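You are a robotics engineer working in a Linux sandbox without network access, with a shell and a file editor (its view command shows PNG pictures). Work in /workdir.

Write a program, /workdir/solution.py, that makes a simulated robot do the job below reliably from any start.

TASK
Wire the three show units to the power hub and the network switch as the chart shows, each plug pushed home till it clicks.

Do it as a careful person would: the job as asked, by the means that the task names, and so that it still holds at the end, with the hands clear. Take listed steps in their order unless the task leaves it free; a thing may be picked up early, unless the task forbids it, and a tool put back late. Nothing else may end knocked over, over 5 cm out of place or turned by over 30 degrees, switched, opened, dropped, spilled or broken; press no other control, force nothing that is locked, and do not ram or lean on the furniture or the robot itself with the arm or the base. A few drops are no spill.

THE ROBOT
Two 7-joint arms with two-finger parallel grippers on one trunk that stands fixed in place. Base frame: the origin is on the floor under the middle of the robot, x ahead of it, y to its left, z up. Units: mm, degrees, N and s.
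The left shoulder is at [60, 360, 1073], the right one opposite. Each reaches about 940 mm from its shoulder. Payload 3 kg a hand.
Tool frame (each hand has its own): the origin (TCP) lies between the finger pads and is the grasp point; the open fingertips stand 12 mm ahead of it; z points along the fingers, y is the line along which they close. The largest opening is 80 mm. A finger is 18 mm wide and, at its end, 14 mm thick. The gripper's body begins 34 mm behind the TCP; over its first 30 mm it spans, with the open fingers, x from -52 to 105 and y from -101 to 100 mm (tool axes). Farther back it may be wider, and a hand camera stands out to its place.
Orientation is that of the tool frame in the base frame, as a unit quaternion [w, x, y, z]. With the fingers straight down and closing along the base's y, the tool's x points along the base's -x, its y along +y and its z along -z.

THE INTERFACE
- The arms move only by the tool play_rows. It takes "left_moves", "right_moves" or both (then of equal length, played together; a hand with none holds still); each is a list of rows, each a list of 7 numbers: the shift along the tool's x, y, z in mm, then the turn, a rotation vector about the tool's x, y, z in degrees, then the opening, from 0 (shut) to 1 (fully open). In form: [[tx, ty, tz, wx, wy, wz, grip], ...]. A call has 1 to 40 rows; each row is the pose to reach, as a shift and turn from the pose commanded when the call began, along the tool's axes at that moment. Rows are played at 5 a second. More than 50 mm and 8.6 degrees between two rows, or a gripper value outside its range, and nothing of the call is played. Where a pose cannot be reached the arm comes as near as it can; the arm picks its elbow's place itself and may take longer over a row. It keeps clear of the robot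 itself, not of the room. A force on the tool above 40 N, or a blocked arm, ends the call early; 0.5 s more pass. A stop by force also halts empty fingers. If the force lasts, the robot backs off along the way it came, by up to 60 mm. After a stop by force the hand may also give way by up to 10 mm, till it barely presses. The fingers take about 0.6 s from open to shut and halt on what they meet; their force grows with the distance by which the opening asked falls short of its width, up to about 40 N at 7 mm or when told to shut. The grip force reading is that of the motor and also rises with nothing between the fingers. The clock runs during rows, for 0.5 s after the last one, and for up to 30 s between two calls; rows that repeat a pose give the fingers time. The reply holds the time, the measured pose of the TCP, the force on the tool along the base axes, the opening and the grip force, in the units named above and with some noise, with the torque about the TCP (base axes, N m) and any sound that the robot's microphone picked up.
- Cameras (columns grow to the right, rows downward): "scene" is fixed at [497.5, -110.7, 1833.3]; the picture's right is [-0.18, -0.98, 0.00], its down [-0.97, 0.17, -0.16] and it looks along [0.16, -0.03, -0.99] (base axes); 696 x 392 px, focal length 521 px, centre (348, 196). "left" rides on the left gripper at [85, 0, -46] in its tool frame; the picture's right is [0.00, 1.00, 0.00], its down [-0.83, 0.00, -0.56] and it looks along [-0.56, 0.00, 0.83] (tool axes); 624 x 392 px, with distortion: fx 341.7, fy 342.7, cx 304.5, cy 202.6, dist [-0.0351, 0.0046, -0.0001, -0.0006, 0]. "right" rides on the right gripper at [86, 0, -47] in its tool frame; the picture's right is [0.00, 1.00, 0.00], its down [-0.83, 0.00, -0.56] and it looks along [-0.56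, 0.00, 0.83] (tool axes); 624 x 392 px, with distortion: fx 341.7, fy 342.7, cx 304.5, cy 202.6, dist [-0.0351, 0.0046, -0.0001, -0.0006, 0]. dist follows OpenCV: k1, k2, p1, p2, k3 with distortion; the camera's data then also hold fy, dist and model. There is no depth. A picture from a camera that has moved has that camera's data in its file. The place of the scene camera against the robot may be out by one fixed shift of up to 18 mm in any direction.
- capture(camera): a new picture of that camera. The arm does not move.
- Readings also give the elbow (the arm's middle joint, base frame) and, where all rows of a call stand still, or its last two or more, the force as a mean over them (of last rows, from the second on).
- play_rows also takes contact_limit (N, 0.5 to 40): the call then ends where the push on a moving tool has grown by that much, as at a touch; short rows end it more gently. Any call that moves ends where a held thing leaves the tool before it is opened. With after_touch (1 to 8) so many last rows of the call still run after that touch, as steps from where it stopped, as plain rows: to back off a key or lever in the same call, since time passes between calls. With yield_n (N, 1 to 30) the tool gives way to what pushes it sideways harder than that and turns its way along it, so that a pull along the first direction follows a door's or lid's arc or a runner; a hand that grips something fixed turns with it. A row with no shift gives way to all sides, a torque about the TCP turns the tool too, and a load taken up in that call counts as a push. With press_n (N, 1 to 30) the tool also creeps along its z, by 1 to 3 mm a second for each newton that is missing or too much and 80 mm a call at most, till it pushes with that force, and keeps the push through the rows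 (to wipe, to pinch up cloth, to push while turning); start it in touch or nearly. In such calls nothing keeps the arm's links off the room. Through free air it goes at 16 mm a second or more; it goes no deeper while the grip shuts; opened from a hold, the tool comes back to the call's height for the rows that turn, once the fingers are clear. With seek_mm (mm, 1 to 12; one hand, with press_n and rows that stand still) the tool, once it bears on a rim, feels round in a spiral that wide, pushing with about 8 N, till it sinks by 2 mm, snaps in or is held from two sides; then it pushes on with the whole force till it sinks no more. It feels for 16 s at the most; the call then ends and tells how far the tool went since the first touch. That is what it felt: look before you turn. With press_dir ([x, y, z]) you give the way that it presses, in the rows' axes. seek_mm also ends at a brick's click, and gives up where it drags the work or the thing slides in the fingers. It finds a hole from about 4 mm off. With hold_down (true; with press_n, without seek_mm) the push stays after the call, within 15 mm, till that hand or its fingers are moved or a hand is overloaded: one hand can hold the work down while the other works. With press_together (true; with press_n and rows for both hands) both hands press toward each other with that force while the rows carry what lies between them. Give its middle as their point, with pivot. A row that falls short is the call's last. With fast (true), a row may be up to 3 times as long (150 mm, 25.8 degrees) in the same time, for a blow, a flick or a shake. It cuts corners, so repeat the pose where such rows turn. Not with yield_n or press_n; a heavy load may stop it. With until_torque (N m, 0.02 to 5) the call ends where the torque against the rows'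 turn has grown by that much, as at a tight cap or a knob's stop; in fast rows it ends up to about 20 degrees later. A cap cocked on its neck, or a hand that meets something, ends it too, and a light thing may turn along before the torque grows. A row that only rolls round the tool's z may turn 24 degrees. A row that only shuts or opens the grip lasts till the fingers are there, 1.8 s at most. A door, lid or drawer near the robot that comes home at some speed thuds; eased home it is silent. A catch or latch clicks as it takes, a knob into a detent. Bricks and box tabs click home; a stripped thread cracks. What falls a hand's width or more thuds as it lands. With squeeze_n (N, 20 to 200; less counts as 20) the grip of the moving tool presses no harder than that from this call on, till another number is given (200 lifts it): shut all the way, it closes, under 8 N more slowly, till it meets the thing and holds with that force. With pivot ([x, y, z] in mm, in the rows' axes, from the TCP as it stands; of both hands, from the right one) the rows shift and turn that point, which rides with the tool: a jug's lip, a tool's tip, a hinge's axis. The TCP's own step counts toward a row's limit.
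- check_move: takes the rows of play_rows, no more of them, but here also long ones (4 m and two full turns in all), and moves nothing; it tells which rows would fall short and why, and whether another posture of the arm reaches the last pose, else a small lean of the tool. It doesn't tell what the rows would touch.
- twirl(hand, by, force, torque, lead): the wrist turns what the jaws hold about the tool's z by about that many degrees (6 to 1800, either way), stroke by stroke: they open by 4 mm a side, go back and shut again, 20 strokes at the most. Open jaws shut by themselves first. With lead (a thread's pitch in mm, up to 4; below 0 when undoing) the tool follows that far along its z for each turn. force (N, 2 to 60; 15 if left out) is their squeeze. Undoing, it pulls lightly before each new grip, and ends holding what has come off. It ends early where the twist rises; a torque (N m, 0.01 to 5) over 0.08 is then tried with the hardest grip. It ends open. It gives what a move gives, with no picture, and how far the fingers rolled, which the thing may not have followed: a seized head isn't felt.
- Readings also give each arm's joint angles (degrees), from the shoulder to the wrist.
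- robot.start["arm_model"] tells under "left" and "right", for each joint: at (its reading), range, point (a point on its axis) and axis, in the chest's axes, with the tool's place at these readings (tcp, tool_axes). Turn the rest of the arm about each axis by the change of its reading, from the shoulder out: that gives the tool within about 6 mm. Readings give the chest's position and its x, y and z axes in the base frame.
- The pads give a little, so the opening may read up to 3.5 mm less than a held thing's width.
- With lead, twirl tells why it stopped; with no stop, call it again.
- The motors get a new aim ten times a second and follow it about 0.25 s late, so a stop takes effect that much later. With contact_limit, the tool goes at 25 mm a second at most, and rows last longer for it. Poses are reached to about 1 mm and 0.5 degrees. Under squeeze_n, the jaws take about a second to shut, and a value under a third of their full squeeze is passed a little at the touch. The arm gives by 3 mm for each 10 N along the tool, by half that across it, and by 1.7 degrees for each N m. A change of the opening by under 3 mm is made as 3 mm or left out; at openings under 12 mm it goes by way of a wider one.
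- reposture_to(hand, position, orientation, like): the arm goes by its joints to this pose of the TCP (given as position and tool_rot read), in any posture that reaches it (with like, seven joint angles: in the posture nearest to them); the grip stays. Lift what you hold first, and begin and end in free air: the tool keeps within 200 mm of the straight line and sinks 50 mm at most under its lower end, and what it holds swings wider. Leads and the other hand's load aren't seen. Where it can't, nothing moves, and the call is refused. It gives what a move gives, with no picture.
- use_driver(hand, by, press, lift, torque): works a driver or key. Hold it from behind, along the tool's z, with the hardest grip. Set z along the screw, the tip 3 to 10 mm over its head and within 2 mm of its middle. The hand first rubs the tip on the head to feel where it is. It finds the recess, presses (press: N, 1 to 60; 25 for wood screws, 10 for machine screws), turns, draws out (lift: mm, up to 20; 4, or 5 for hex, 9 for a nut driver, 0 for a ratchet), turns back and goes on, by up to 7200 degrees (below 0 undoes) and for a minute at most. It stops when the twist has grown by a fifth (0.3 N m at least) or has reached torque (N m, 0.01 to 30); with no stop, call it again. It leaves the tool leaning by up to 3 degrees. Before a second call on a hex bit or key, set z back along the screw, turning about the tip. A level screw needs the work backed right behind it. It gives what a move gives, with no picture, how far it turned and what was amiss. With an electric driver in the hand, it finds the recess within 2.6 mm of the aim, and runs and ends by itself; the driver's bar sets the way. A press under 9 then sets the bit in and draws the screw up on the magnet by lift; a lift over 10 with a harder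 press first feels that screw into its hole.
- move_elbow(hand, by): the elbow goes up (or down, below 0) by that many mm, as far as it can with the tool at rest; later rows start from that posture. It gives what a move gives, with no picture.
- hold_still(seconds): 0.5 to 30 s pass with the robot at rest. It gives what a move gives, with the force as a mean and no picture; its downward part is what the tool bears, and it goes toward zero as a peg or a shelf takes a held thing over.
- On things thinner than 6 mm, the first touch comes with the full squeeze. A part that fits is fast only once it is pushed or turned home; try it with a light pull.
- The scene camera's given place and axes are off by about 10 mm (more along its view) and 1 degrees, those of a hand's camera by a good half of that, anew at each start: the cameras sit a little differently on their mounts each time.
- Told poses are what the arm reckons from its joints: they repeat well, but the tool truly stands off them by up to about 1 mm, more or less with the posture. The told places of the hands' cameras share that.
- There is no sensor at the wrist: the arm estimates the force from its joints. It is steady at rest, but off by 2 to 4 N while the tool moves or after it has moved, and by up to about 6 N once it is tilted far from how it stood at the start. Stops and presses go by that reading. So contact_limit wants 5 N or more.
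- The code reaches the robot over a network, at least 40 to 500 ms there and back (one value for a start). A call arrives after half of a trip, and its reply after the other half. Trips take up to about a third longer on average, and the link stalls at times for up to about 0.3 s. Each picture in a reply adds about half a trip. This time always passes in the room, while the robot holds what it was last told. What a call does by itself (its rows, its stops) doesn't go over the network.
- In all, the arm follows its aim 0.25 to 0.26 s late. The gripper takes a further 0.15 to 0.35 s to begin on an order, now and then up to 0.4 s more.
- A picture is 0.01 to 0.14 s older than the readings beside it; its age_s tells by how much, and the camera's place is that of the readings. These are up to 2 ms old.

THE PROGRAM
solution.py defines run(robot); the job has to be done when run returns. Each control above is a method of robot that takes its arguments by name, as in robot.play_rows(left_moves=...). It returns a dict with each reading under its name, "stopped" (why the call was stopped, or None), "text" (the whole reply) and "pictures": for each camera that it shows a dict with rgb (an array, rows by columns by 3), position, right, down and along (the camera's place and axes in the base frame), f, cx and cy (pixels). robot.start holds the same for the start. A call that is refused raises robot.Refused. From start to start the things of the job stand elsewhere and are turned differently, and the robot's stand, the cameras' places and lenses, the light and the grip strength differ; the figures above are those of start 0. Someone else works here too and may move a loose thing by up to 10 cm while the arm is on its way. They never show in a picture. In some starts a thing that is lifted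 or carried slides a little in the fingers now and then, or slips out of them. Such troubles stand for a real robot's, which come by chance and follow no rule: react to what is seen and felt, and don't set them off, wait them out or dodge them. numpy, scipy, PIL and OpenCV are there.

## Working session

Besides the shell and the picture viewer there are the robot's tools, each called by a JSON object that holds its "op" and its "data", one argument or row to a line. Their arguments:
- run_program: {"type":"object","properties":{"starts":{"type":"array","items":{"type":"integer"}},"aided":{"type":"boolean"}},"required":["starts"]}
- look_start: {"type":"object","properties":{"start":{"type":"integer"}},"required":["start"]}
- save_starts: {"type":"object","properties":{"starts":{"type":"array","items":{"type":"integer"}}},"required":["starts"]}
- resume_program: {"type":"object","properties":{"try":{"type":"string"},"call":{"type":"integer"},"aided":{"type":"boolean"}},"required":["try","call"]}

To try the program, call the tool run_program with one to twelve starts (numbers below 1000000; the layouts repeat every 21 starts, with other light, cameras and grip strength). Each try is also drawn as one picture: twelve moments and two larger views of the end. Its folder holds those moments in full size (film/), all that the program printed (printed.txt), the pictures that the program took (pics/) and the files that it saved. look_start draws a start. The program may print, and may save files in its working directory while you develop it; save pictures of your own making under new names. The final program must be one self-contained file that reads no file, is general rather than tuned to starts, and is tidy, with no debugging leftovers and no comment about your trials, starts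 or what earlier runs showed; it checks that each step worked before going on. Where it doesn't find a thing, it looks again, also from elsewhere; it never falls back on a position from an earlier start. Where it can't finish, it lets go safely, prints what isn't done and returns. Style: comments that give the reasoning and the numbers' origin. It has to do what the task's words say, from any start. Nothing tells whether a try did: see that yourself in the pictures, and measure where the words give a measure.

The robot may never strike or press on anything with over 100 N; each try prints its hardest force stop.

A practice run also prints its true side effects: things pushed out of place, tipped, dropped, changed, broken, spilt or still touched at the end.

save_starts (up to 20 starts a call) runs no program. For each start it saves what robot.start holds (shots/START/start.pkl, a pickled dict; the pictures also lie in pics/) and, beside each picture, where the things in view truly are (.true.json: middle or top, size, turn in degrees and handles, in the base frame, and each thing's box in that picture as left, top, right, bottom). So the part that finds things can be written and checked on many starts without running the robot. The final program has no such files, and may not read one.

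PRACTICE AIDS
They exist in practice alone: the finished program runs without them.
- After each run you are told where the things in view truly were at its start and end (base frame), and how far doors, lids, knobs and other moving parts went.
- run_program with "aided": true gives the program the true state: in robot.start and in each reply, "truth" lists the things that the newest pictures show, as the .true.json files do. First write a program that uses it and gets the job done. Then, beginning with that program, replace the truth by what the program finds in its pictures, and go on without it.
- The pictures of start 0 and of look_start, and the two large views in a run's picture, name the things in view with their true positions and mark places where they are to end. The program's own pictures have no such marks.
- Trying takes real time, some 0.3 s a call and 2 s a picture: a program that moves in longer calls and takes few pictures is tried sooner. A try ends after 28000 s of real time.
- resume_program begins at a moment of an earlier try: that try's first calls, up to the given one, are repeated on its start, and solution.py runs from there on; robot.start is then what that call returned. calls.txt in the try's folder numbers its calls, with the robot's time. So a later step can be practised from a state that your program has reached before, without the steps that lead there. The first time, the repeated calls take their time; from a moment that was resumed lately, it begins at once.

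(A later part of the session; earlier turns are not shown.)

View /workdir/v/a.png

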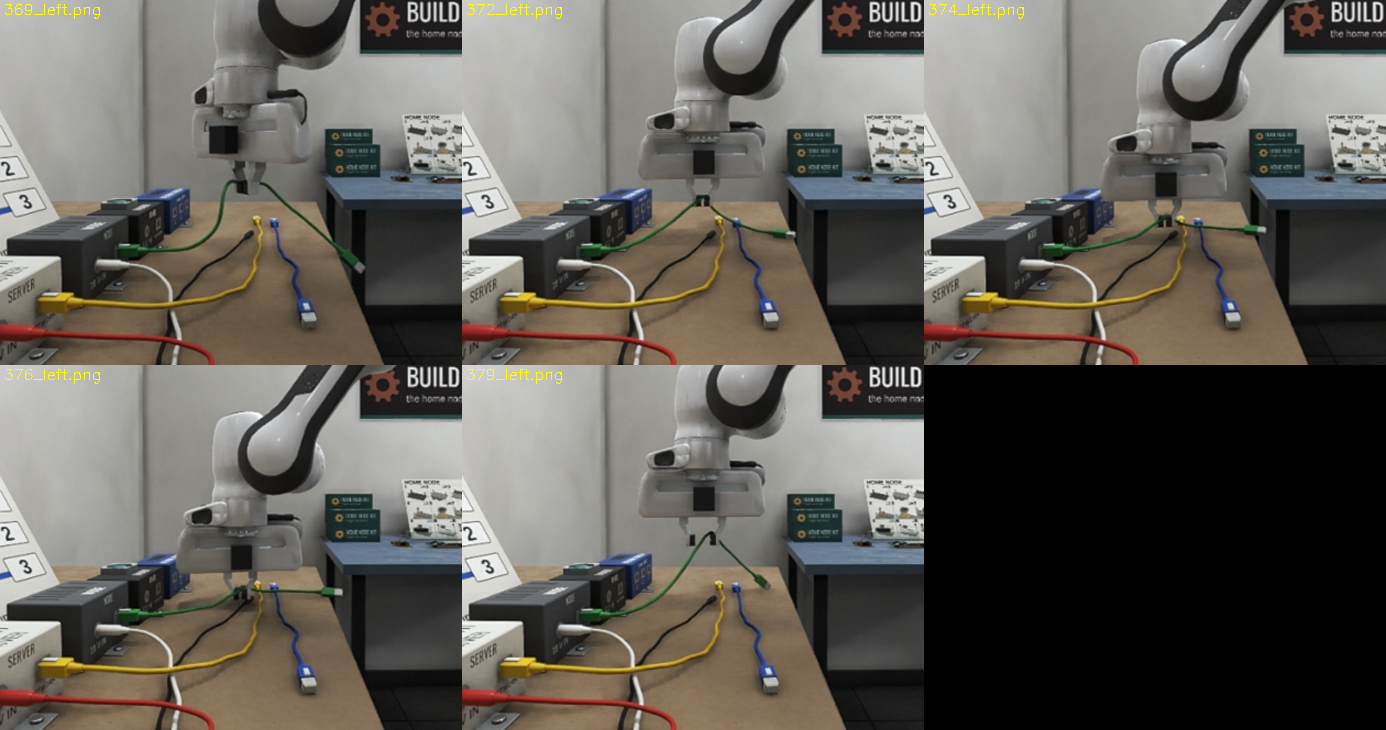

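```bash
cd /workdir; wc -l src/*.py; cat src/p1_base.py
```

```text
  239 src/p1_base.py
  150 src/p2_row.py
  358 src/p3_see.py
  182 src/p4_plan.py
  577 src/p5_job.py
 1506 total
"""Wire three show units to a power hub and a network switch, as the chart shows.

The program finds the row of sockets and calibrates both hand cameras on it. Then, plug by plug,
it surveys the table, measures the chosen plug from three close views, picks it up and pushes it
home till the click is heard. A plug that lies badly is first turned over or laid on a clear spot.
At the end every socket is looked at once more. Units: mm, degrees, N.
"""
from dataclasses import dataclass
from itertools import combinations, product

import cv2
import numpy as np
from scipy.optimize import least_squares, minimize
from scipy.spatial import cKDTree
from scipy.spatial.transform import Rotation

# ------------------------------------------------------------------------------------ the job
# The five boxes are screwed down in one row. All sizes in this block were measured in calibrated
# close-up pictures or by touch. Per socket: its offset to the left of the row's middle, and the
# lead that the wiring chart gives it.
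SOCKETS = {
    'hub 5 V': (330, 'black'), 'hub 12 V': (290, 'red'), 'hub 19 V': (250, 'white'),
    'server power': (164, 'red'), 'server network': (116, 'yellow'),
    'node power': (24, 'white'), 'node network': (-24, 'green'),
    'miner power': (-116, 'black'), 'miner network': (-164, 'blue'),
    'switch 1': (-250, 'yellow'), 'switch 2': (-290, 'green'), 'switch 3': (-330, 'blue'),
}
POWER, NETWORK = ('red', 'white', 'black'), ('yellow', 'green', 'blue')
LEADS = POWER + NETWORK
SOCKET_HEIGHT = 34.0
# Solids of the row: offset to the left, half width, from and to behind the faces, height.
BOXES = [(290, 65, 0, 72, 67), (140, 52, 0, 72, 67), (0, 52, 0, 82, 67), (-140, 52, 0, 72, 67),
         (-290, 65, 0, 62, 67), (-140, 24, 20, 68, 80)]                # the last is the miner's fan
TAB_HALF_WIDTH, TAB_LENGTH, TAB_HEIGHT = 11, 22, 5                     # screw tab before each box

# ---------------------------------------------------------------------------------- the robot
HANDS = ('left', 'right')
SIDE = {'left': 1, 'right': -1}
OTHER = {'left': 'right', 'right': 'left'}
FULL_OPENING = 80.0
FINGERS_DOWN = np.diag([-1.0, 1.0, -1.0])
UP = np.array([0.0, 0.0, 1.0])


def rot(axis, angle):
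    i, j = {'x': (1, 2), 'y': (2, 0), 'z': (0, 1)}[axis]
    matrix, cos, sin = np.eye(3), np.cos(np.radians(angle)), np.sin(np.radians(angle))
    matrix[i, i], matrix[i, j], matrix[j, i], matrix[j, j] = cos, -sin, sin, cos
    return matrix


def turn(vector):
    return Rotation.from_rotvec(vector, degrees=True).as_matrix()


def turn_vector(matrix):
    return Rotation.from_matrix(matrix).as_rotvec(degrees=True)


def attitude(heading, tilt=0.0, roll=0.0):
    """Axes (ahead, left, up) of a thing that points along heading, its nose raised by tilt."""
    return rot('z', heading) @ rot('y', -tilt) @ rot('x', roll)


def tool_axes(heading=0.0, pitch=0.0, roll=0.0):
    """Fingers down, the camera looking along heading; pitch swings the fingertips forward."""
    return attitude(heading, 0.0, roll) @ rot('y', -pitch) @ FINGERS_DOWN


def wrap(angle):
    return (angle + 180.0) % 360.0 - 180.0


def grid(*axes):
    return np.stack(np.meshgrid(*axes, indexing='ij'), -1).reshape(-1, len(axes)).astype(float)


class GiveUp(Exception):
    """The job cannot be carried on."""


class View:
    """A hand camera's picture. fix holds the shift and turn that correct the camera's told pose."""

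    def __init__(self, shot, fix):
        self.shot, self.rgb = shot, shot['rgb']
        told = Rotation.from_matrix(np.array([shot['right'], shot['down'], shot['along']]).T).as_matrix()
        self.origin = shot['position'] + told @ fix[:3]
        self.axes = told @ turn(fix[3:])

    def project(self, points):
        """Pixels (column, row) of base-frame points; far outside the picture if behind the lens."""
        local = (points - self.origin) @ self.axes
        depth = np.maximum(local[..., 2], 1e-3)
        x, y = local[..., 0] / depth, local[..., 1] / depth
        k1, k2, p1, p2 = self.shot.get('dist', np.zeros(5))[:4]
        r2 = np.minimum(x * x + y * y, 3.0)            # the lens model only holds inside the picture
        gain = 1 + r2 * (k1 + r2 * k2)
        column = self.shot['cx'] + self.shot['f'] * (x * gain + 2 * p1 * x * y + p2 * (r2 + 2 * x * x))
        row = self.shot['cy'] + self.shot.get('fy', self.shot['f']) * (y * gain + p1 * (r2 + 2 * y * y) + 2 * p2 * x * y)
        return np.where(local[..., 2:] > 5, np.clip(np.stack([column, row], -1), -1e4, 1e4), -1e4)

    def shows(self, points):
        pixels = self.project(points)
        return np.all((pixels >= 0) & (pixels <= np.array(self.rgb.shape[1::-1]) - 1), axis=-1)

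    def sample(self, image, points):
        """The image's values at a 2-D array of points; zero outside the picture."""
        return cv2.remap(image, self.project(points).astype(np.float32), None, cv2.INTER_LINEAR)


class Arms:
    """Moves to absolute poses, on top of the robot's relative rows. Each call starts afresh from
    the measured pose, so errors do not add up; a long move ends within a few mm, a short one within 1."""

    def __init__(self, robot):
        self.robot, self.reading = robot, robot.start
        self.opening = {hand: min(self.gap(hand), FULL_OPENING) for hand in HANDS}
        self.camera_fix = {hand: np.zeros(6) for hand in HANDS}
        self.clicks = self.pops = 0             # heard so far: plugs going home, plugs coming out

    def pose(self, hand):
        w, x, y, z = self.reading[hand + '_tool_rot']
        return np.array(self.reading[hand + '_position'], float), Rotation.from_quat([x, y, z, w]).as_matrix()

    def gap(self, hand):
        return self.reading[hand + '_finger_gap']

    def call(self, control, **arguments):
        """Any control of the robot. Each reply may tell of sounds."""
        reply = getattr(self.robot, control)(**arguments)
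        heard = ' '.join(line for line in reply['text'].splitlines() if line.startswith('heard'))
        self.clicks += heard.count('snap')
        self.pops += heard.count('pop')
        return reply

    def look(self, hand):
        view = View(self.call('capture', camera=hand)['pictures'][hand], self.camera_fix[hand])
        view.hand, view.tool, view.gap = hand, self.pose(hand), self.gap(hand)
        return view

    @staticmethod
    def split(hand, axes):
        """Heading and lean of a tool. The heading is unwrapped to the range of that arm's last
        joint (some 120 degrees outward, 210 inward), so that no path winds it past its stop."""
        x, y, z, w = Rotation.from_matrix(axes @ FINGERS_DOWN).as_quat()
        heading = wrap(np.degrees(2 * np.arctan2(z, w)) + 35 * SIDE[hand]) - 35 * SIDE[hand]
        return heading, turn_vector(rot('z', -heading) @ axes @ FINGERS_DOWN)

    @staticmethod
    def reach_left(hand, position, axes):
        """Millimetres by which the arm could still stretch at this pose. From the arm model: the
        wrist lies 207 mm behind the TCP and 88 mm off the tool's axis, at most 719 from the shoulder."""
        arm = position - 207 * axes[:, 2] - [60, 360 * SIDE[hand], 1073]
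        along = arm @ axes[:, 2]
        return 719 - np.hypot(along, np.sqrt(arm @ arm - along ** 2) - 88)

    def path(self, hand, poses, step, angle_step=6.5):
        """Poses at most step mm and angle_step degrees apart, from the present one through poses."""
        path, (start, start_axes) = [], self.pose(hand)
        for end, end_axes in poses:
            (h0, lean0), (h1, lean1) = self.split(hand, start_axes), self.split(hand, end_axes)
            angle = np.hypot(h1 - h0, np.linalg.norm(lean1 - lean0))
            count = int(np.ceil(max(np.linalg.norm(end - start) / step, angle / angle_step, 1e-3)))
            for t in np.arange(1, count + 1) / count:
                axes = rot('z', h0 + t * (h1 - h0)) @ turn(lean0 + t * (lean1 - lean0)) @ FINGERS_DOWN
                path.append((start + t * (end - start), axes))
            start, start_axes = end, end_axes
        return path

    def rows(self, hand, path):
        """Rows for a path. A turn past half a circle keeps its sense, so that rows stay close."""
        origin, frame = self.pose(hand)
        rows, last = [], np.zeros(3)
        for position, axes in path:
            vector = turn_vector(frame.T @ axes)
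            if np.linalg.norm(vector - last) > 180:
                vector *= 1 - 360 / np.linalg.norm(vector)
            rows.append([*(frame.T @ (position - origin)), *vector, self.opening[hand] / FULL_OPENING])
            last = vector
        return np.array(rows).tolist()

    def send(self, control, **arguments):
        """One call that moves. True unless it was stopped or refused."""
        try:
            self.reading = self.call(control, **arguments)
        except self.robot.Refused:
            return False
        return not self.reading['stopped']

    def play(self, paths, **options):
        """Play the paths of one or both hands together. True if nothing stopped them."""
        length = max(map(len, paths.values()))
        paths = {hand: path + path[-1:] * (length - len(path)) for hand, path in paths.items()}
        per_call = 26                                           # so many rows turn by under half a circle
        for first in range(0, length, per_call):
            moves = {hand + '_moves': self.rows(hand, path[first:first + per_call]) for hand, path in paths.items()}
            if not self.send('play_rows', **moves, **options):
                return False
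        return True

    def is_at(self, hand, pose, tolerance=8.0):
        position, axes = self.pose(hand)
        return max(np.linalg.norm(position - pose[0]), np.linalg.norm(turn_vector(axes.T @ pose[1]))) < tolerance

    def go(self, hand, *poses, step=40.0, opening=None, **options):
        """Move through poses, and rest for one row so that the arm settles. True if it arrived."""
        if opening is not None:
            self.opening[hand] = opening
        path = self.path(hand, poses, step)
        return self.play({hand: path + path[-1:]}, **options) and self.is_at(hand, poses[-1])

    def travel(self, poses):
        """Take empty hands, opened, to poses high over the table. An arm that a joint's stop holds
        back is brought there in the posture it had at the start."""
        self.opening.update(dict.fromkeys(poses, FULL_OPENING))
        paths = {hand: self.path(hand, [pose], 47.0) for hand, pose in poses.items()}
        self.play({hand: path + path[-1:] for hand, path in paths.items()})
        for hand, (position, axes) in poses.items():
            if not self.is_at(hand, (position, axes), 20.0):
                self.send('reposture_to', hand=hand, position=position.tolist(), like=self.robot.start[hand + '_joint angles'],
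                          orientation=np.roll(Rotation.from_matrix(axes).as_quat(), 1).tolist())

    def grip(self, hand, opening, back=0.0):
        """Set the fingers' opening, after drawing back along them. Any load is taken off first, or
        the fingers would scrape; the arm gives by 0.3 mm a newton along them and half that across."""
        force = self.pose(hand)[1].T @ self.reading[hand + '_wrist_force']
        shift = np.sign(force) * np.maximum(abs(force) - 4, 0) * [0.15, 0.15, 0.3] - [0, 0, back]
        rows = [[*shift.tolist(), 0, 0, 0, gap / FULL_OPENING] for gap in (self.opening[hand], opening, opening)]
        self.opening[hand] = opening
        return self.send('play_rows', **{hand + '_moves': rows})

    def can_reach(self, hand, *poses):
        rows = self.rows(hand, self.path(hand, poses, 150.0, 30.0))
        try:
            return 'fall short' not in self.call('check_move', **{hand + '_moves': rows})['text']
        except self.robot.Refused:
            return False
```

```bash
cd /workdir; sed -n 1,420p src/p5_job.py
```

```text
# -------------------------------------------------------------------------------- doing the job
MAX_STEPS = 40                  # twelve plugs, and room for moving and turning them
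SURE = 0.25                     # match of a plug beyond doubt; one in the open gives 0.5 to 0.9
# Where a hand surveys from: before the faces, above the table, and its pitch. From the first the
# camera takes in the table from its front edge to the boxes; the others are for a second look.
LOOKOUTS = [(204, 207, -5), (150, 170, 4), (210, 130, 22), (90, 230, -14)]


@dataclass
class Step:
    """A plug to take with a hand. far: the lead's other plug, if it is known. drag: that plug
    cannot be taken where it lies, and is to be drawn out by this one. aside: the plug is only to be
    moved out of another lead's way."""
    cost: float
    hand: str
    plug: Plug
    socket: str
    far: np.ndarray
    drag: bool = False
    aside: bool = False

    @property
    def far_end(self):
        """far, or else where it would be if the lead lay nearly straight."""
        straight = self.plug.centre - (lead_length(self.plug.lead) - 40) * self.plug.axes[:, 0]
        return straight if self.far is None else self.far


class Job:
    def __init__(self, robot):
        self.arms = Arms(robot)
        self.rows, self.table, self.sights, self.loose = {}, None, [], {}
        self.clicked = set()                # sockets at which a click was heard
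        self.seated = set()                 # those of them whose plug is still there
        self.tried = []                     # the lead of each step that plugged nothing in
        self.missed = []                    # plugs that could not be taken as they lay
        self.decoys = []                    # supposed plugs that a close look did not bear out
        self.hauled = []                    # the lead of each rescue from the table's edge
        self.set_aside = set()              # sockets whose plug was moved out of the way

    # ---- looking
    def over_table(self, hand, outward, lookout=LOOKOUTS[0]):
        row, (before, above, pitch) = self.rows[hand], lookout
        return row.world([-before, outward * SIDE[hand], above]), tool_axes(row.heading, pitch)

    def park(self, hand):
        if not self.arms.is_at(hand, self.over_table(hand, 425), 20.0):
            self.arms.travel({hand: self.over_table(hand, 425)})

    def find_sockets(self):
        middles = locate_row(self.arms)
        for hand in HANDS:
            self.arms.travel({OTHER[hand]: (middles[hand] + [-240, -440 * SIDE[hand], 200], tool_axes())})
            self.rows[hand] = calibrate(self.arms, hand, middles[hand])

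    def picture_table(self, lookout):
        """Four sights of the table; the hand that is nearer the middle looks there first."""
        views, inner = [], min(HANDS, key=lambda h: abs(self.rows[h].local(self.arms.pose(h)[0])[1]))
        for hand in (inner, OTHER[inner]):
            self.arms.travel({each: self.over_table(each, 140 if each == hand else 425, lookout) for each in HANDS})
            views += [self.arms.look(each) for each in HANDS]
        if self.table is None:
            self.table = measure_table(views, self.rows['left'])
        return [Sight(view, self.rows[view.hand], self.table) for view in views]

    def seated_plug(self, hand, socket):
        """A plug that is home: the front of its body is flush with the box."""
        row, lead = self.rows[hand], SOCKETS[socket][1]
        return Plug(lead, row.sockets[socket] - (12.5 if lead in POWER else 10.5) * row.axes[:, 0], row.heading)

    def open_sockets(self, lead):
        return [name for name in lead_sockets(lead) if name not in self.seated]

    def seated_plugs(self, hand, lead):
        return [self.seated_plug(hand, name) for name in lead_sockets(lead) if name in self.seated]

    def survey(self, lookouts):
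        """Find the loose plugs of the unfinished leads. While one is not seen clearly, the table is
        looked at from another place. The pale tip of a network plug can pass for a white plug, so
        the network plugs are found first."""
        self.sights = []
        for lookout in lookouts:
            self.sights += self.picture_table(lookout)
            self.loose, tips, clear = {}, [], True
            for lead in filter(self.open_sockets, NETWORK + POWER):
                decoys = [plug.centre for plug in self.decoys if plug.lead == lead] + tips * (lead == 'white')
                wanted = len(self.open_sockets(lead))
                self.loose[lead] = spot_plugs(self.sights, self.rows['left'], lead, self.seated_plugs('left', lead), decoys)[:wanted]
                tips += [plug.centre + 17 * plug.axes[:, 0] for plug in self.loose[lead] if lead in NETWORK]
                clear &= sum(plug.match > SURE for plug in self.loose[lead]) == wanted
            if clear:
                break

    def look_closely(self, hand, centre, heading, stands):
        """Sights of a place from stands: ahead of it, to its left, above it, and the hand's pitch."""
        row, sights = self.rows[hand], []
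        places = centre + np.array(stands)[:, :3] @ attitude(heading).T
        # Kept before the faces, the camera sees past the boxes and the hand stays off the chart.
        places[:2] -= max(row.local(places[:2])[:, 0].max() + 15, 0) * row.axes[:, 0]
        places -= np.outer(np.maximum(row.local(places)[:, 0] + 15, 0), row.axes[:, 0])
        for place, (*_, pitch) in zip(places, stands):
            axes = tool_axes(heading, pitch)
            outward = (place - [60, 360 * SIDE[hand], 0]) * [1, 1, 0]
            lean = turn(3 * np.cross(outward, UP) / np.linalg.norm(outward))
            for _ in range(8):                          # leaning away from the shoulder adds reach
                if self.arms.reach_left(hand, place, axes) < 15:
                    axes = lean @ axes
            self.arms.go(hand, (place, axes), step=48, opening=FULL_OPENING)
            sights.append(Sight(self.arms.look(hand), row, self.table))
        return sights

    def inspect(self):
        """Look down on each box's plugs along the row; only those seen in place count as seated.
        Returns by how much each of them seems to stand out of its socket."""
        proud = {}
        for offset, half_width, *_ in BOXES[:5]:
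            names = [name for name in self.clicked if abs(SOCKETS[name][0] - offset) < half_width]
            if not names:
                continue
            hand = nearer_hand(self.rows['left'].world([0, offset, 0]))
            row = self.rows[hand]
            self.park(OTHER[hand])
            sights = self.look_closely(hand, row.world([-25, offset, SOCKET_HEIGHT]), row.heading - 90 * SIDE[hand],
                                       [(-70, 0, 100, 10), (-10, 0, 100, 0)])
            for name in names:
                home = self.seated_plug(hand, name)
                if is_there(sights, home):
                    plug = PlugFit(sights, home.lead, home.centre).refine(home, [1, 1, 0], 40)[1]
                    proud[name] = (home.centre - plug.centre) @ row.axes[:, 0]
        self.seated = set(proud)
        return proud

    def clearance(self, lead):
        """For each cell of the table: the distance to other leads, boxes and edges; and the cells."""
        def other_leads(sight):
            own = cv2.dilate(sight.cords[lead], np.ones((13, 13)))      # with its pale parts and its shade
            return np.max([cord * (1 - own * (colour in ('white', 'black')))
                           for colour, cord in sight.cords.items() if colour != lead], axis=0)

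        taken, cells = plan_view(self.rows['left'], self.sights, other_leads, 3)
        shown, _ = plan_view(self.rows['left'], self.sights, lambda sight: ~sight.hidden, 3)
        free = (np.nan_to_num(taken).max(0) < 0.5) & (np.nan_to_num(shown).max(0) > 0.5)
        return 2 * cv2.distanceTransform(free.astype(np.uint8), cv2.DIST_L2, 5), cells

    def lying_on(self, lead):
        """The leads that lie across a lead."""
        return {other for sight in self.sights for other in crossing_leads(sight, lead)}

    def course(self, lead):
        """The points of the table at which a lead is seen, in the row's axes."""
        maps, cells = plan_view(self.rows['left'], self.sights, lambda sight: sight.cords[lead], 3)
        return cells[np.nan_to_num(maps).max(0) > 0.5]

    def at_edge(self, points):
        return points[np.minimum(points - self.table[0], self.table[1] - points)[:, :2].min(1) < 7]

    def hangs(self, lead):
        """Whether a lead's plug hangs over the table's edge, whence a nudge may send it to the floor."""
        missing = sum(plug.match > SURE for plug in self.loose[lead]) < len(self.open_sockets(lead))
        return missing and len(self.at_edge(self.course(lead))) > 3

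    # ---- choosing
    def misses(self, plug):
        return sum(other.lead == plug.lead and np.linalg.norm(other.centre - plug.centre) < 15 for other in self.missed)

    def best_hand(self, plug, socket):
        """Cost and hand of the best grasp, as far as the survey tells; the cost is infinite if none."""
        hands = [hand for hand in HANDS if plug.centre[1] * SIDE[hand] > -180]
        for along in (-3, 8):
            options = [(grasp.cost, hand) for hand in hands for grasp in plan_grasps(self.rows[hand], hand, plug, socket, along)]
            if options:
                return min(options)
        return np.inf, nearer_hand(plug.centre)

    def ends_of(self, lead):
        """Each loose plug of a lead, with its socket and the lead's other end. The left plug goes to the left socket."""
        row, sockets = self.rows['left'], self.open_sockets(lead)
        plugs = sorted(self.loose[lead], key=lambda plug: -row.local(plug.centre)[1])
        if len(plugs) == 1 < len(sockets) and plugs[0].axes[:, 0] @ row.axes[:, 1] < 0:
            sockets = sockets[1:]                       # a plug that points right is the right end
        fixed = [row.sockets[name] for name in lead_sockets(lead) if name in self.seated]
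        return [(plug, socket, (fixed + [other.centre for other in plugs if other is not plug] + [None])[0])
                for plug, socket in zip(plugs, sockets)]

    def step_for(self, plug, socket, far):
        return Step(*self.best_hand(plug, socket), plug, socket, far)

    def next_for(self, lead):
        """The step that a lead needs. Of two plugs, that goes first which is harder to take or could be
        pushed off the table. If only one can be taken, the other is drawn out by it, unless that would
        lift a finished lead."""
        row, steps = self.rows['left'], [self.step_for(*end) for end in self.ends_of(lead)]
        hopeful = [step for step in steps if self.misses(step.plug) < 3]
        easy = [step for step in hopeful if step.cost < np.inf]
        if not easy:
            return min(steps, key=lambda step: (self.misses(step.plug), row.local(step.plug.centre)[0]))
        if len(easy) < len(hopeful) and self.lying_on(lead) - set(self.loose):
            return max(hopeful, key=lambda step: step.cost)
        step = max(easy, key=lambda step: step.cost + max(self.table[0, 0] + 55 - row.local(step.plug.centre)[0], 0) / 5)
        step.drag = len(easy) < 2 and len(self.open_sockets(lead)) == 2
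        return step

    def in_the_way(self, lead):
        """The ends of other leads that a lead will hinder once it is in, each with a cost: it may lie on
        their plugs, or get hooked with them."""
        row, found = self.rows['left'], []
        for plug, socket, far in (end for other in self.loose if other != lead for end in self.ends_of(other)):
            place = row.local(plug.centre)
            cost = (2.5 * (np.linalg.norm(final_loop(lead) - place[:2], axis=1).min() < 24)
                    + 8 * (far is not None and would_hook(lead, place, row.local(far), socket)))
            found += [(cost, (plug, socket, far))] * int(cost > 0)
        return found

    def lateness(self, step, steps):
        """How long a lead's step should wait. A lead that may fall off the table goes first, then one that
        is begun. Else a lead is preferred that lies on top, near the boxes and clear of others, and whose
        arch will hinder the others least. A lead that keeps giving trouble, or is in doubt, has to wait."""
        row, lead = self.rows['left'], step.plug.lead
        places = row.local(np.array([plug.centre for plug in self.loose[lead]]))
        room, cells = self.clearance(lead)
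        crowding = sum(max(24 - room.flat[np.argmin(np.linalg.norm(cells - place, axis=-1))], 0) for place in places)
        pinned = sum(would_cross(lead, row.local(other.plug.centre), row.local(other.far))
                     for other in steps if other is not step and other.drag and other.far is not None)
        urgency = 70 * self.hangs(lead) + 30 * (len(self.open_sockets(lead)) == 1) + 3 * (self.tried[-1:] == [lead])
        order = ((8 + 8 * step.drag) * len(self.lying_on(lead) & set(self.loose)) - places[:, 0].max() / 15
                 + crowding / 10 + 14 * pinned + sum(cost for cost, _ in self.in_the_way(lead)))
        trouble = (5 * max(self.tried.count(lead) - 2, 0) + 20 * (step.far is None) + 30 * (step.plug.match < SURE)
                   + 50 * (self.misses(step.plug) > 2))
        return order + trouble - urgency

    def choose(self):
        """The next step, or None. Plugs that the chosen lead would hinder are moved aside first, once each."""
        steps = [self.next_for(lead) for lead, plugs in self.loose.items() if plugs]
        best = min(steps, key=lambda step: self.lateness(step, steps), default=None)
        for _, end in self.in_the_way(best.plug.lead) if best and not self.hangs(best.plug.lead) else []:
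            step = self.step_for(*end)
            if step.cost < 13 and step.socket not in self.set_aside and step.plug.match > SURE:
                self.set_aside.add(step.socket)
                step.aside = True
                return step
        return best

    def find_grasp(self, step, sights):
        """How to get at a measured plug: by its body, else by its cord, else with a rake of the shut
        fingers. Each miss at the same place puts the next of these ways first."""
        hand, row, plug, socket = step.hand, self.rows[step.hand], step.plug, step.socket
        others = [other for ends in self.loose.values() for other in ends
                  if other.lead != plug.lead or np.linalg.norm(other.centre - plug.centre) > 60]
        # A push on the first 40 mm of its cord would lever a seated plug out.
        others = [(other, -18) for other in others] + [(self.seated_plug(hand, name), -60) for name in self.seated]
        tops = np.concatenate([NOTHING] + [other.centre + grid(np.arange(end, 22, 3), [-4, 0, 4], [5]) @ other.axes.T
                                           for other, end in others])
        further = []

        def cord_sights():
            if not further:
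                further.extend(self.look_closely(hand, plug.centre, plug.heading, [(-75, 55, 100, 12), (-75, -55, 100, 12)]))
            return sights + further

        def by_body():
            cords = other_cords(sights, plug, 40)
            return [grasp for along in (-3, -7, 4, 10, -13) for grasp in plan_grasps(row, hand, plug, socket, along, cords, tops)]

        def by_cord():
            cords, grasps = other_cords(cord_sights(), plug, 135), []
            for distance, piece in trace_cord(cord_sights(), plug, row.table)[1::2]:
                piece.centre = piece.centre + distance * piece.axes[:, 0]
                grasps += plan_grasps(row, hand, piece, socket, -distance, cords, tops)
            return grasps

        def by_rake():
            return plan_rakes(row, hand, plug, trace_cord(cord_sights(), plug, row.table)[1::2], tops)

        ways = [by_body] if step.aside else [by_body, by_cord, by_rake]
        for way in np.roll(ways, -self.misses(plug)):
            for grasp in sorted(way(), key=lambda grasp: grasp.cost)[:8]:
                if self.arms.can_reach(hand, grasp.back(60), grasp.back(0)):
                    return grasp
        return None

    def clear_spots(self, step, hold, taut_from=None):
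        """Costs and tool poses for laying the plug where it will be easy to take, best first: away from
        boxes, edges and other leads, and not far off. The cord is springy. A loose lead is therefore laid
        straight from its other end, which slack would push away. One that is plugged in rests in an arc,
        70 mm short of its length and with the plug 38 degrees off the chord; bent harder, it springs back."""
        row, plug, length = self.rows[step.hand], step.plug, lead_length(step.plug.lead)
        room, cells = self.clearance(plug.lead)
        places, room = cells[::3, ::3].reshape(-1, 3) + 3 * UP, room[::3, ::3].ravel()
        coming = [lead for lead in self.loose if lead != plug.lead and step.aside]
        for lead in coming:
            room = np.minimum(room, cKDTree(final_loop(lead)).query(places[:, :2])[0] - 10)
        start, anchor = row.local(plug.centre), row.local(step.far_end if taut_from is None else taut_from)
        tied, chords = len(self.open_sockets(plug.lead)) == 1, places - anchor
        span = length - 70 if tied else np.linalg.norm(start - anchor) if taut_from is None else length - 20
        slack, before = span - np.linalg.norm(chords, axis=1), -places[:, 0]
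        headings = row.heading + np.degrees(np.arctan2(chords[:, 1], chords[:, 0])) - 38 * tied * np.sign(chords[:, 1])
        costs = (np.linalg.norm(places - start, axis=1) / 30 + np.maximum(36 - room, 0) / 2
                 + np.maximum(slack / 12, -slack / (3 if tied else 25)) + np.maximum(120 - before, 0) / 4
                 + np.maximum(before + self.table[0, 0] + 70, 0) / 4 + np.maximum(abs(places[:, 1]) - self.table[1, 1] + 60, 0) / 4)
        # Carried across a lead that lies on it, it would be wound round that lead.
        on_top = cKDTree(np.concatenate([NOTHING] + [self.course(lead) for lead in self.lying_on(plug.lead)])[:, :2])
        inserters = [hand for hand in HANDS if strain(hand, row.sockets[step.socket] - [15, 0, -8], tool_axes(0, 16), 8) < np.inf]
        spots, usable = [], np.flatnonzero((room > 4) & (before > 70) & (before < -self.table[0, 0] - 35))
        for i in usable[np.argsort(costs[usable])[:900:3]]:
            place = row.world(places[i])
            pose = hold.tool_for(place, attitude(headings[i], 0, 90 * plug.quarters))
            if free_run(row, *pose, hand_outline(24))[1] > 2 and row.local(pose[0])[0] > self.table[0, 0] + 20:
                later = min([strain(hand, place, tool_axes(headings[i], 10)) for hand in inserters] + [9])
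                hooks = sum(would_hook(lead, places[i], anchor, step.socket) for lead in coming)
                wound = taut_from is None and on_top.query(np.linspace(start, places[i], 60)[:, :2])[0].min() < 3
                spots.append((costs[i] + 2 * strain(step.hand, *pose) + 2 * later + 10 * hooks + 6 * wound, pose))
        return sorted((spot for spot in spots if spot[0] < np.inf), key=lambda spot: spot[0])

    # ---- handling
    def holds(self, grasp):
        """The gap reads up to 2 mm under a plug's width; a second cord in the grip adds 3 or more."""
        return -2.8 < self.arms.gap(grasp.hand) - grasp.width < 1.2

    def withdraw(self, hand):
        position, axes = self.arms.pose(hand)
        position = position - 30 * axes[:, 2]
        self.arms.go(hand, (position, axes), (position + max(self.rows[hand].table + 110 - position[2], 0) * UP, axes), step=20)

    def let_go(self, hand, opening=24.0):
        self.arms.grip(hand, opening)
        self.withdraw(hand)

    def touch_down(self, grasp):
        """Go down to a grasp, the last of the way slowly and ready for a touch. The table's height is
        known to 2 mm, so a shallow grasp goes on by that much. Returns how far the hand fell short."""
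        arms, hand = self.arms, grasp.hand
        arms.go(hand, grasp.back(60), grasp.back(40), opening=grasp.opening)
        arms.go(hand, grasp.back(22), step=8)
        arms.go(hand, grasp.back(-np.clip(4 - grasp.depth, 0, 2)), step=2.5, contact_limit=8)
        return (grasp.position - arms.pose(hand)[0]) @ grasp.axes[:, 2]

    def pick(self, grasp):
        """Take the plug and lift it. Returns its hold, or None with the hand empty and clear. The plug
        is lifted toward its cord, which slackens it and draws the plug out from under other leads."""
        arms, hand, row = self.arms, grasp.hand, self.rows[grasp.hand]
        if self.touch_down(grasp) < 5:
            grasp.direct &= arms.grip(hand, 0.0, back=0.4)          # a jolt would have shifted the plug
            hold = hold_of(grasp.plug, *arms.pose(hand))
            if self.holds(grasp):
                # A plug that sticks in the mouth of a socket has to come out straight.
                sticks = row.local(grasp.plug.centre + grasp.plug.tip * grasp.plug.axes[:, 0])[::2] > [0, 25]
                clear = grasp.position - 20 * row.axes[:, 0] if sticks.all() else grasp.back(20)[0] - 12 * grasp.plug.axes[:, 0]
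                lifted = (clear - 15 * grasp.axes[:, 2] - 12 * grasp.plug.axes[:, 0]) * [1, 1, 0] + (row.table + CARRY_HEIGHT) * UP
                arms.go(hand, (clear, grasp.axes), (lifted, tool_axes(grasp.plug.heading, 10)), step=15, contact_limit=16)
                if self.holds(grasp):
                    return hold
        self.let_go(hand, grasp.opening)
        return None

    def rake(self, grasp):
        """Draw the lead toward the robot till the fingers can take it upright, 110 mm before the boxes.
        Behind the lead they keep just off the table; on top of it they press a little."""
        arms, hand, row = self.arms, grasp.hand, self.rows[grasp.hand]
        behind = self.touch_down(grasp) < 3.5 and grasp.depth == 0
        position, axes = arms.pose(hand)
        position = position + (1.0 if behind else -1.0) * UP
        stroke = max(row.local(position)[0] + 92, 35)
        arms.go(hand, (position, axes), (position - stroke * row.axes[:, 0], axes), step=4, contact_limit=14)
        self.withdraw(hand)

    def lay_down(self, hand, pose):
        """Lower the plug till it is just above the table or meets something, and let go."""
        position, axes = pose
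        position = position + min(free_run(self.rows[hand], position, axes, hand_outline(22))[0], 0) * axes[:, 2]
        self.arms.go(hand, (position + 55 * UP, axes), step=20, contact_limit=14)
        position = self.arms.pose(hand)[0] * [1, 1, 0] + position[2] * UP
        self.arms.go(hand, (position + 22 * UP, axes), step=15)
        self.arms.go(hand, (position + 3 * UP, axes), step=2.5, contact_limit=7)
        self.let_go(hand)

    def turn_over(self, hand, plug, spots):
        """Roll a network plug by 65 degrees, well past its balance at 40 to 50, and let it slide off the
        finger onto its next face; the stiff cord turns the far plug along. If the arm cannot lean the
        short way to clip up, it goes the long way round. False if it can do neither."""
        row, options = self.rows[hand], []
        for (cost, (position, upright)), swing, way in product(spots[:60:10], (0, 20, -20, 40, -40), (1, -1)):
            upright = rot('z', swing) @ upright
            axes = turn(65 * way * attitude(Arms.split(hand, upright)[0])[:, 0]) @ upright
            height = row.table + 14 - (hand_outline(50) @ axes.T)[:, 2].min()       # the rail clears other plugs
            position = position * [1, 1, 0] + height * UP
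            long_way = way * plug.roll > 0 and abs(plug.quarters) == 1
            if row.local(position - 207 * axes[:, 2])[0] < -30:                     # the wrist stays off the boxes
                poses = [(position + 10 * UP, upright), (position + 10 * UP, axes), (position, axes),
                         (position - 35 * axes[:, 2], axes), (position - 35 * axes[:, 2] + 40 * UP, upright)]
                options.append((cost + abs(swing) / 12 + 12 * long_way + 0.5 * (way * plug.roll > 0), poses))
        for _, poses in sorted(options, key=lambda option: option[0]):
            if self.arms.can_reach(hand, *poses):
                self.arms.go(hand, *poses[:3], step=15, contact_limit=18)
                self.arms.grip(hand, 50.0)
                self.arms.go(hand, *poses[3:], step=15)
                return True
        return False

    def draw_out(self, step, hold):
        """Pull the lead till its far plug lies some 120 mm before the boxes; returns that place. The lead is
        first raised along its own line, or it would sweep the others off the table. If the far plug was not
        seen, the lead is lifted whole, which draws it in from any side, and paid out toward its socket."""
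        row, plug, length = self.rows[step.hand], step.plug, lead_length(step.plug.lead)
        near, far = row.local(plug.centre), row.local(step.far_end)
        side = np.sign(near[1] - far[1])

        def taut(before, start, height):                # the bend at the hand takes 30 mm of the length
            return [-before, start + side * np.sqrt((length - 30) ** 2 - height ** 2), height]

        places, rest = [taut(max(-near[0], 50), far[1], 270)], far[1] + 70 * side
        if step.far is None:
            side, top = (1 if step.socket == lead_sockets(plug.lead)[0] else -1), min(length + 10, 550)
            # The hand reaches 100 mm past the row's middle at that height, and the far plug hangs 60 behind it.
            above = SIDE[step.hand] * max(SIDE[step.hand] * (SOCKETS[step.socket][0] - side * (length - 130)), -100)
            rest = above - 60 * side
            places += [[-120, places[0][1], top], [-120, above, top], taut(120, rest, 0.65 * length)]
        else:
            places.append(taut(245, far[1] + 25 * side, length - 70))
        axes = attitude(row.heading + side * 100, 0, 90 * plug.quarters)
```

```bash
cd /workdir; sed -n 420,580p src/p5_job.py
```

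```text
        axes = attitude(row.heading + side * 100, 0, 90 * plug.quarters)
        self.arms.go(step.hand, *[hold.tool_for(row.world(place), axes) for place in places], step=20, contact_limit=14)
        return row.world([-120, rest, 6])

    def haul_in(self, lead):
        """A lead that is plugged in at one end and hangs over the edge is taken by its cord, at another
        point each time, and laid along the row. Only the survey shows that cord, so the jaws open wide."""
        course, (free,) = self.course(lead), self.open_sockets(lead)
        fixed = self.rows['left'].local(self.seated_plugs('left', lead)[0].centre) * [1, 1, 0]
        edge = min(self.at_edge(course), key=lambda point: np.linalg.norm(point - fixed))
        from_edge = np.linalg.norm(course - edge, axis=1) - 35 - 20 * (self.hauled.count(lead) % 3)
        outer, inner = (np.median(course[np.argsort(abs(from_edge - mm))[:12]], axis=0) * [1, 1, 0] for mm in (-15, 15))
        self.hauled.append(lead)
        point, side = (outer + inner) / 2, np.sign(SOCKETS[free][0] - fixed[1])
        hand = nearer_hand(self.rows['left'].world(point))
        row, chord = self.rows[hand], max(0.92 * np.linalg.norm(point - fixed), 120)     # some slack for the bend
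        axes = tool_axes(row.heading + np.degrees(np.arctan2(*(inner - outer)[1::-1])))
        grasp = Grasp(hand, None, row.world(point + FINGERTIP * UP), axes, CORD, 26.0, CORD / 2, False, 0.0)
        self.park(OTHER[hand])
        self.arms.travel({hand: grasp.back(90)})
        self.touch_down(grasp)
        self.arms.grip(hand, 0.0, back=1.0)
        if not self.holds(grasp):
            return self.let_go(hand, grasp.opening)
        place = fixed + [-115, side * np.sqrt(chord ** 2 - 115 ** 2), 0]
        raised = fixed + 0.4 * (point + place - 2 * fixed) + 0.5 * chord * UP            # within the chord's reach
        self.arms.go(hand, (row.world(raised), tool_axes(row.heading - 50 * side)), step=20, contact_limit=14)
        self.lay_down(hand, (row.world(place + FINGERTIP * UP), tool_axes(row.heading - 100 * side)))

    def press(self, grasp, hold, socket):
        """Push till the plug clicks; 27 N is more than the stiffer network plugs take. The robot feels
        for the hole itself. A plug that sticks in it is rocked a little. True if it clicked."""
        arms, hand, row = self.arms, grasp.hand, self.rows[grasp.hand]
        clicks, push = arms.clicks, dict(press_n=27, press_dir=(arms.pose(hand)[1].T @ row.axes[:, 0]).tolist())
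        arms.play({hand: [arms.pose(hand)] * 5}, seek_mm=5, **push)
        if arms.clicks == clicks and self.holds(grasp):
            before = (at_socket(row, socket, hold, 0)[0] - arms.pose(hand)[0]) @ row.axes[:, 0]
            leans = [np.eye(3)] * 4 + [turn([0, 4 * np.cos(a), 2 * np.sin(a)]) for a in np.linspace(0, 4 * np.pi, 16)]
            arms.play({hand: [at_socket(row, socket, hold, before, lean=lean) for lean in leans + [np.eye(3)] * 4]}, **push)
        return arms.clicks > clicks

    def push_home(self, grasp, hold, socket):
        """Bring the plug to its socket and push it home. If that fails, draw it back; it is still held."""
        arms, hand, row = self.arms, grasp.hand, self.rows[grasp.hand]
        arrived = arms.go(hand, at_socket(row, socket, hold, 25, 40), at_socket(row, socket, hold, 12), step=20, contact_limit=14)
        if arrived and self.holds(grasp):
            arms.go(hand, at_socket(row, socket, hold, 1.5), step=4, contact_limit=10)
            if self.press(grasp, hold, socket):
                return True
        position, axes = arms.pose(hand)
        position = position - 25 * row.axes[:, 0]
        arms.go(hand, (position, axes), (position + 40 * UP, axes), step=10)
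        return False

    def press_again(self, socket):
        """Take a plug where it stands in its socket and push it. True if it clicked: it had been loose."""
        hand = nearer_hand(self.rows['left'].sockets[socket])
        row, plug, clicks = self.rows[hand], self.seated_plug(hand, socket), self.arms.clicks
        self.park(OTHER[hand])
        for grasp in sorted(plan_grasps(row, hand, plug, socket, -7), key=lambda grasp: grasp.cost)[:1]:
            self.arms.travel({hand: grasp.back(90)})
            if self.touch_down(grasp) < 3 and self.arms.grip(hand, 0.0) and self.holds(grasp):
                self.arms.play({hand: [self.arms.pose(hand)] * 10}, press_n=27, press_dir=(grasp.axes.T @ row.axes[:, 0]).tolist())
            self.let_go(hand, 22.0)
        return self.arms.clicks > clicks

    def check_sockets(self):
        """See which plugs are still in, and press those that stand out; the pictures tell that to about 1 mm.
        If more were heard to come out than are missing, some stand loose in their sockets; the plugs are
        pressed till these have clicked, the most protruding first."""
        expected, self.arms.pops = len(self.seated) - self.arms.pops, 0
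        proud = self.inspect()
        for name in sorted(proud, key=proud.get, reverse=True):
            if expected < len(self.seated) or proud[name] > 1.5:
                expected += self.press_again(name)

    def finish(self):
        """A round plug has no clip, and a tug on its cord draws it out a little without a sound; so each gets
        a last push. True if every plug is then seen home."""
        for name, (_, lead) in SOCKETS.items():
            if lead in POWER:
                self.press_again(name)
        self.check_sockets()
        return len(self.seated) == len(SOCKETS) and not self.arms.pops

    def carry_out(self, step):
        """One step. True if it left a plug seated."""
        hand, seen = step.hand, step.plug
        self.park(OTHER[hand])
        back = 30 * (len(self.decoys) % 2)              # a second look is from other places, in other shade
        stands = [(-5 - back, 55, 100, 12), (-5 - back, -55, 100, 12), (55 - back, 0, 85, -18)]
        sights = self.look_closely(hand, seen.centre, seen.heading, stands)
        least_match = max(SURE - 0.05 * len(self.decoys), 0.1)          # and trusts a dimmer plug
        step.plug = measure_plug(sights, seen, self.rows[hand], self.seated_plugs(hand, seen.lead), least_match)
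        if step.plug is None:
            self.decoys.append(seen)
            return False
        grasp = self.find_grasp(step, sights)
        if grasp and not grasp.width:
            self.rake(grasp)
        hold = self.pick(grasp) if grasp and grasp.width else None
        if hold is None:
            self.missed.append(seen)
            return False
        self.missed, self.decoys = [], []
        taut_from = self.draw_out(step, hold) if step.drag else None
        # While its other plug is not in sight, a lead is kept free to be drawn out again, unless it may fall.
        ready = grasp.direct and not step.aside and (step.far is not None or self.hangs(seen.lead))
        if ready and self.holds(grasp) and self.push_home(grasp, hold, step.socket):
            self.clicked.add(step.socket)
            self.seated.add(step.socket)
            self.let_go(hand, 22.0)
            return True
        if not self.holds(grasp):
            self.let_go(hand)
            return False
        spots = self.clear_spots(step, hold, taut_from)
        if step.drag or not (step.plug.quarters and self.turn_over(hand, step.plug, spots)):
            self.lay_down(hand, spots[0][1] if spots else grasp.back(0))
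        return False

    def wire(self):
        """Step by step till every plug is seen home. Each survey that finds no plug to take is followed by
        one from other lookouts."""
        self.find_sockets()
        fruitless = 0
        for _ in range(MAX_STEPS):
            if fruitless == len(LOOKOUTS):
                raise GiveUp('the remaining plugs are not in sight')
            self.survey((LOOKOUTS * 2)[fruitless:fruitless + 2])
            hanging = [lead for lead in self.loose
                       if self.seated_plugs('left', lead) and self.hauled.count(lead) < 6 and self.hangs(lead)]
            if hanging:
                self.haul_in(hanging[0])
                continue
            step = self.choose()
            if step is None:
                fruitless, self.decoys = fruitless + 1, []
            elif self.carry_out(step):
                fruitless = 0
            elif not step.aside:
                self.tried.append(SOCKETS[step.socket][1])
            if step is None or self.arms.pops:
                self.check_sockets()
            if len(self.seated) == len(SOCKETS) and self.finish():
                return
        raise GiveUp('too many steps failed')


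def run(robot):
    job = Job(robot)
    try:
        job.wire()
        print('All twelve plugs clicked and were seen home.')
    except GiveUp as reason:
        print(f'Stopped: {reason}. Not plugged in:', ', '.join(name for name in SOCKETS if name not in job.seated))
    for hand in job.rows:               # every step ends with the hands empty
        job.park(hand)
```

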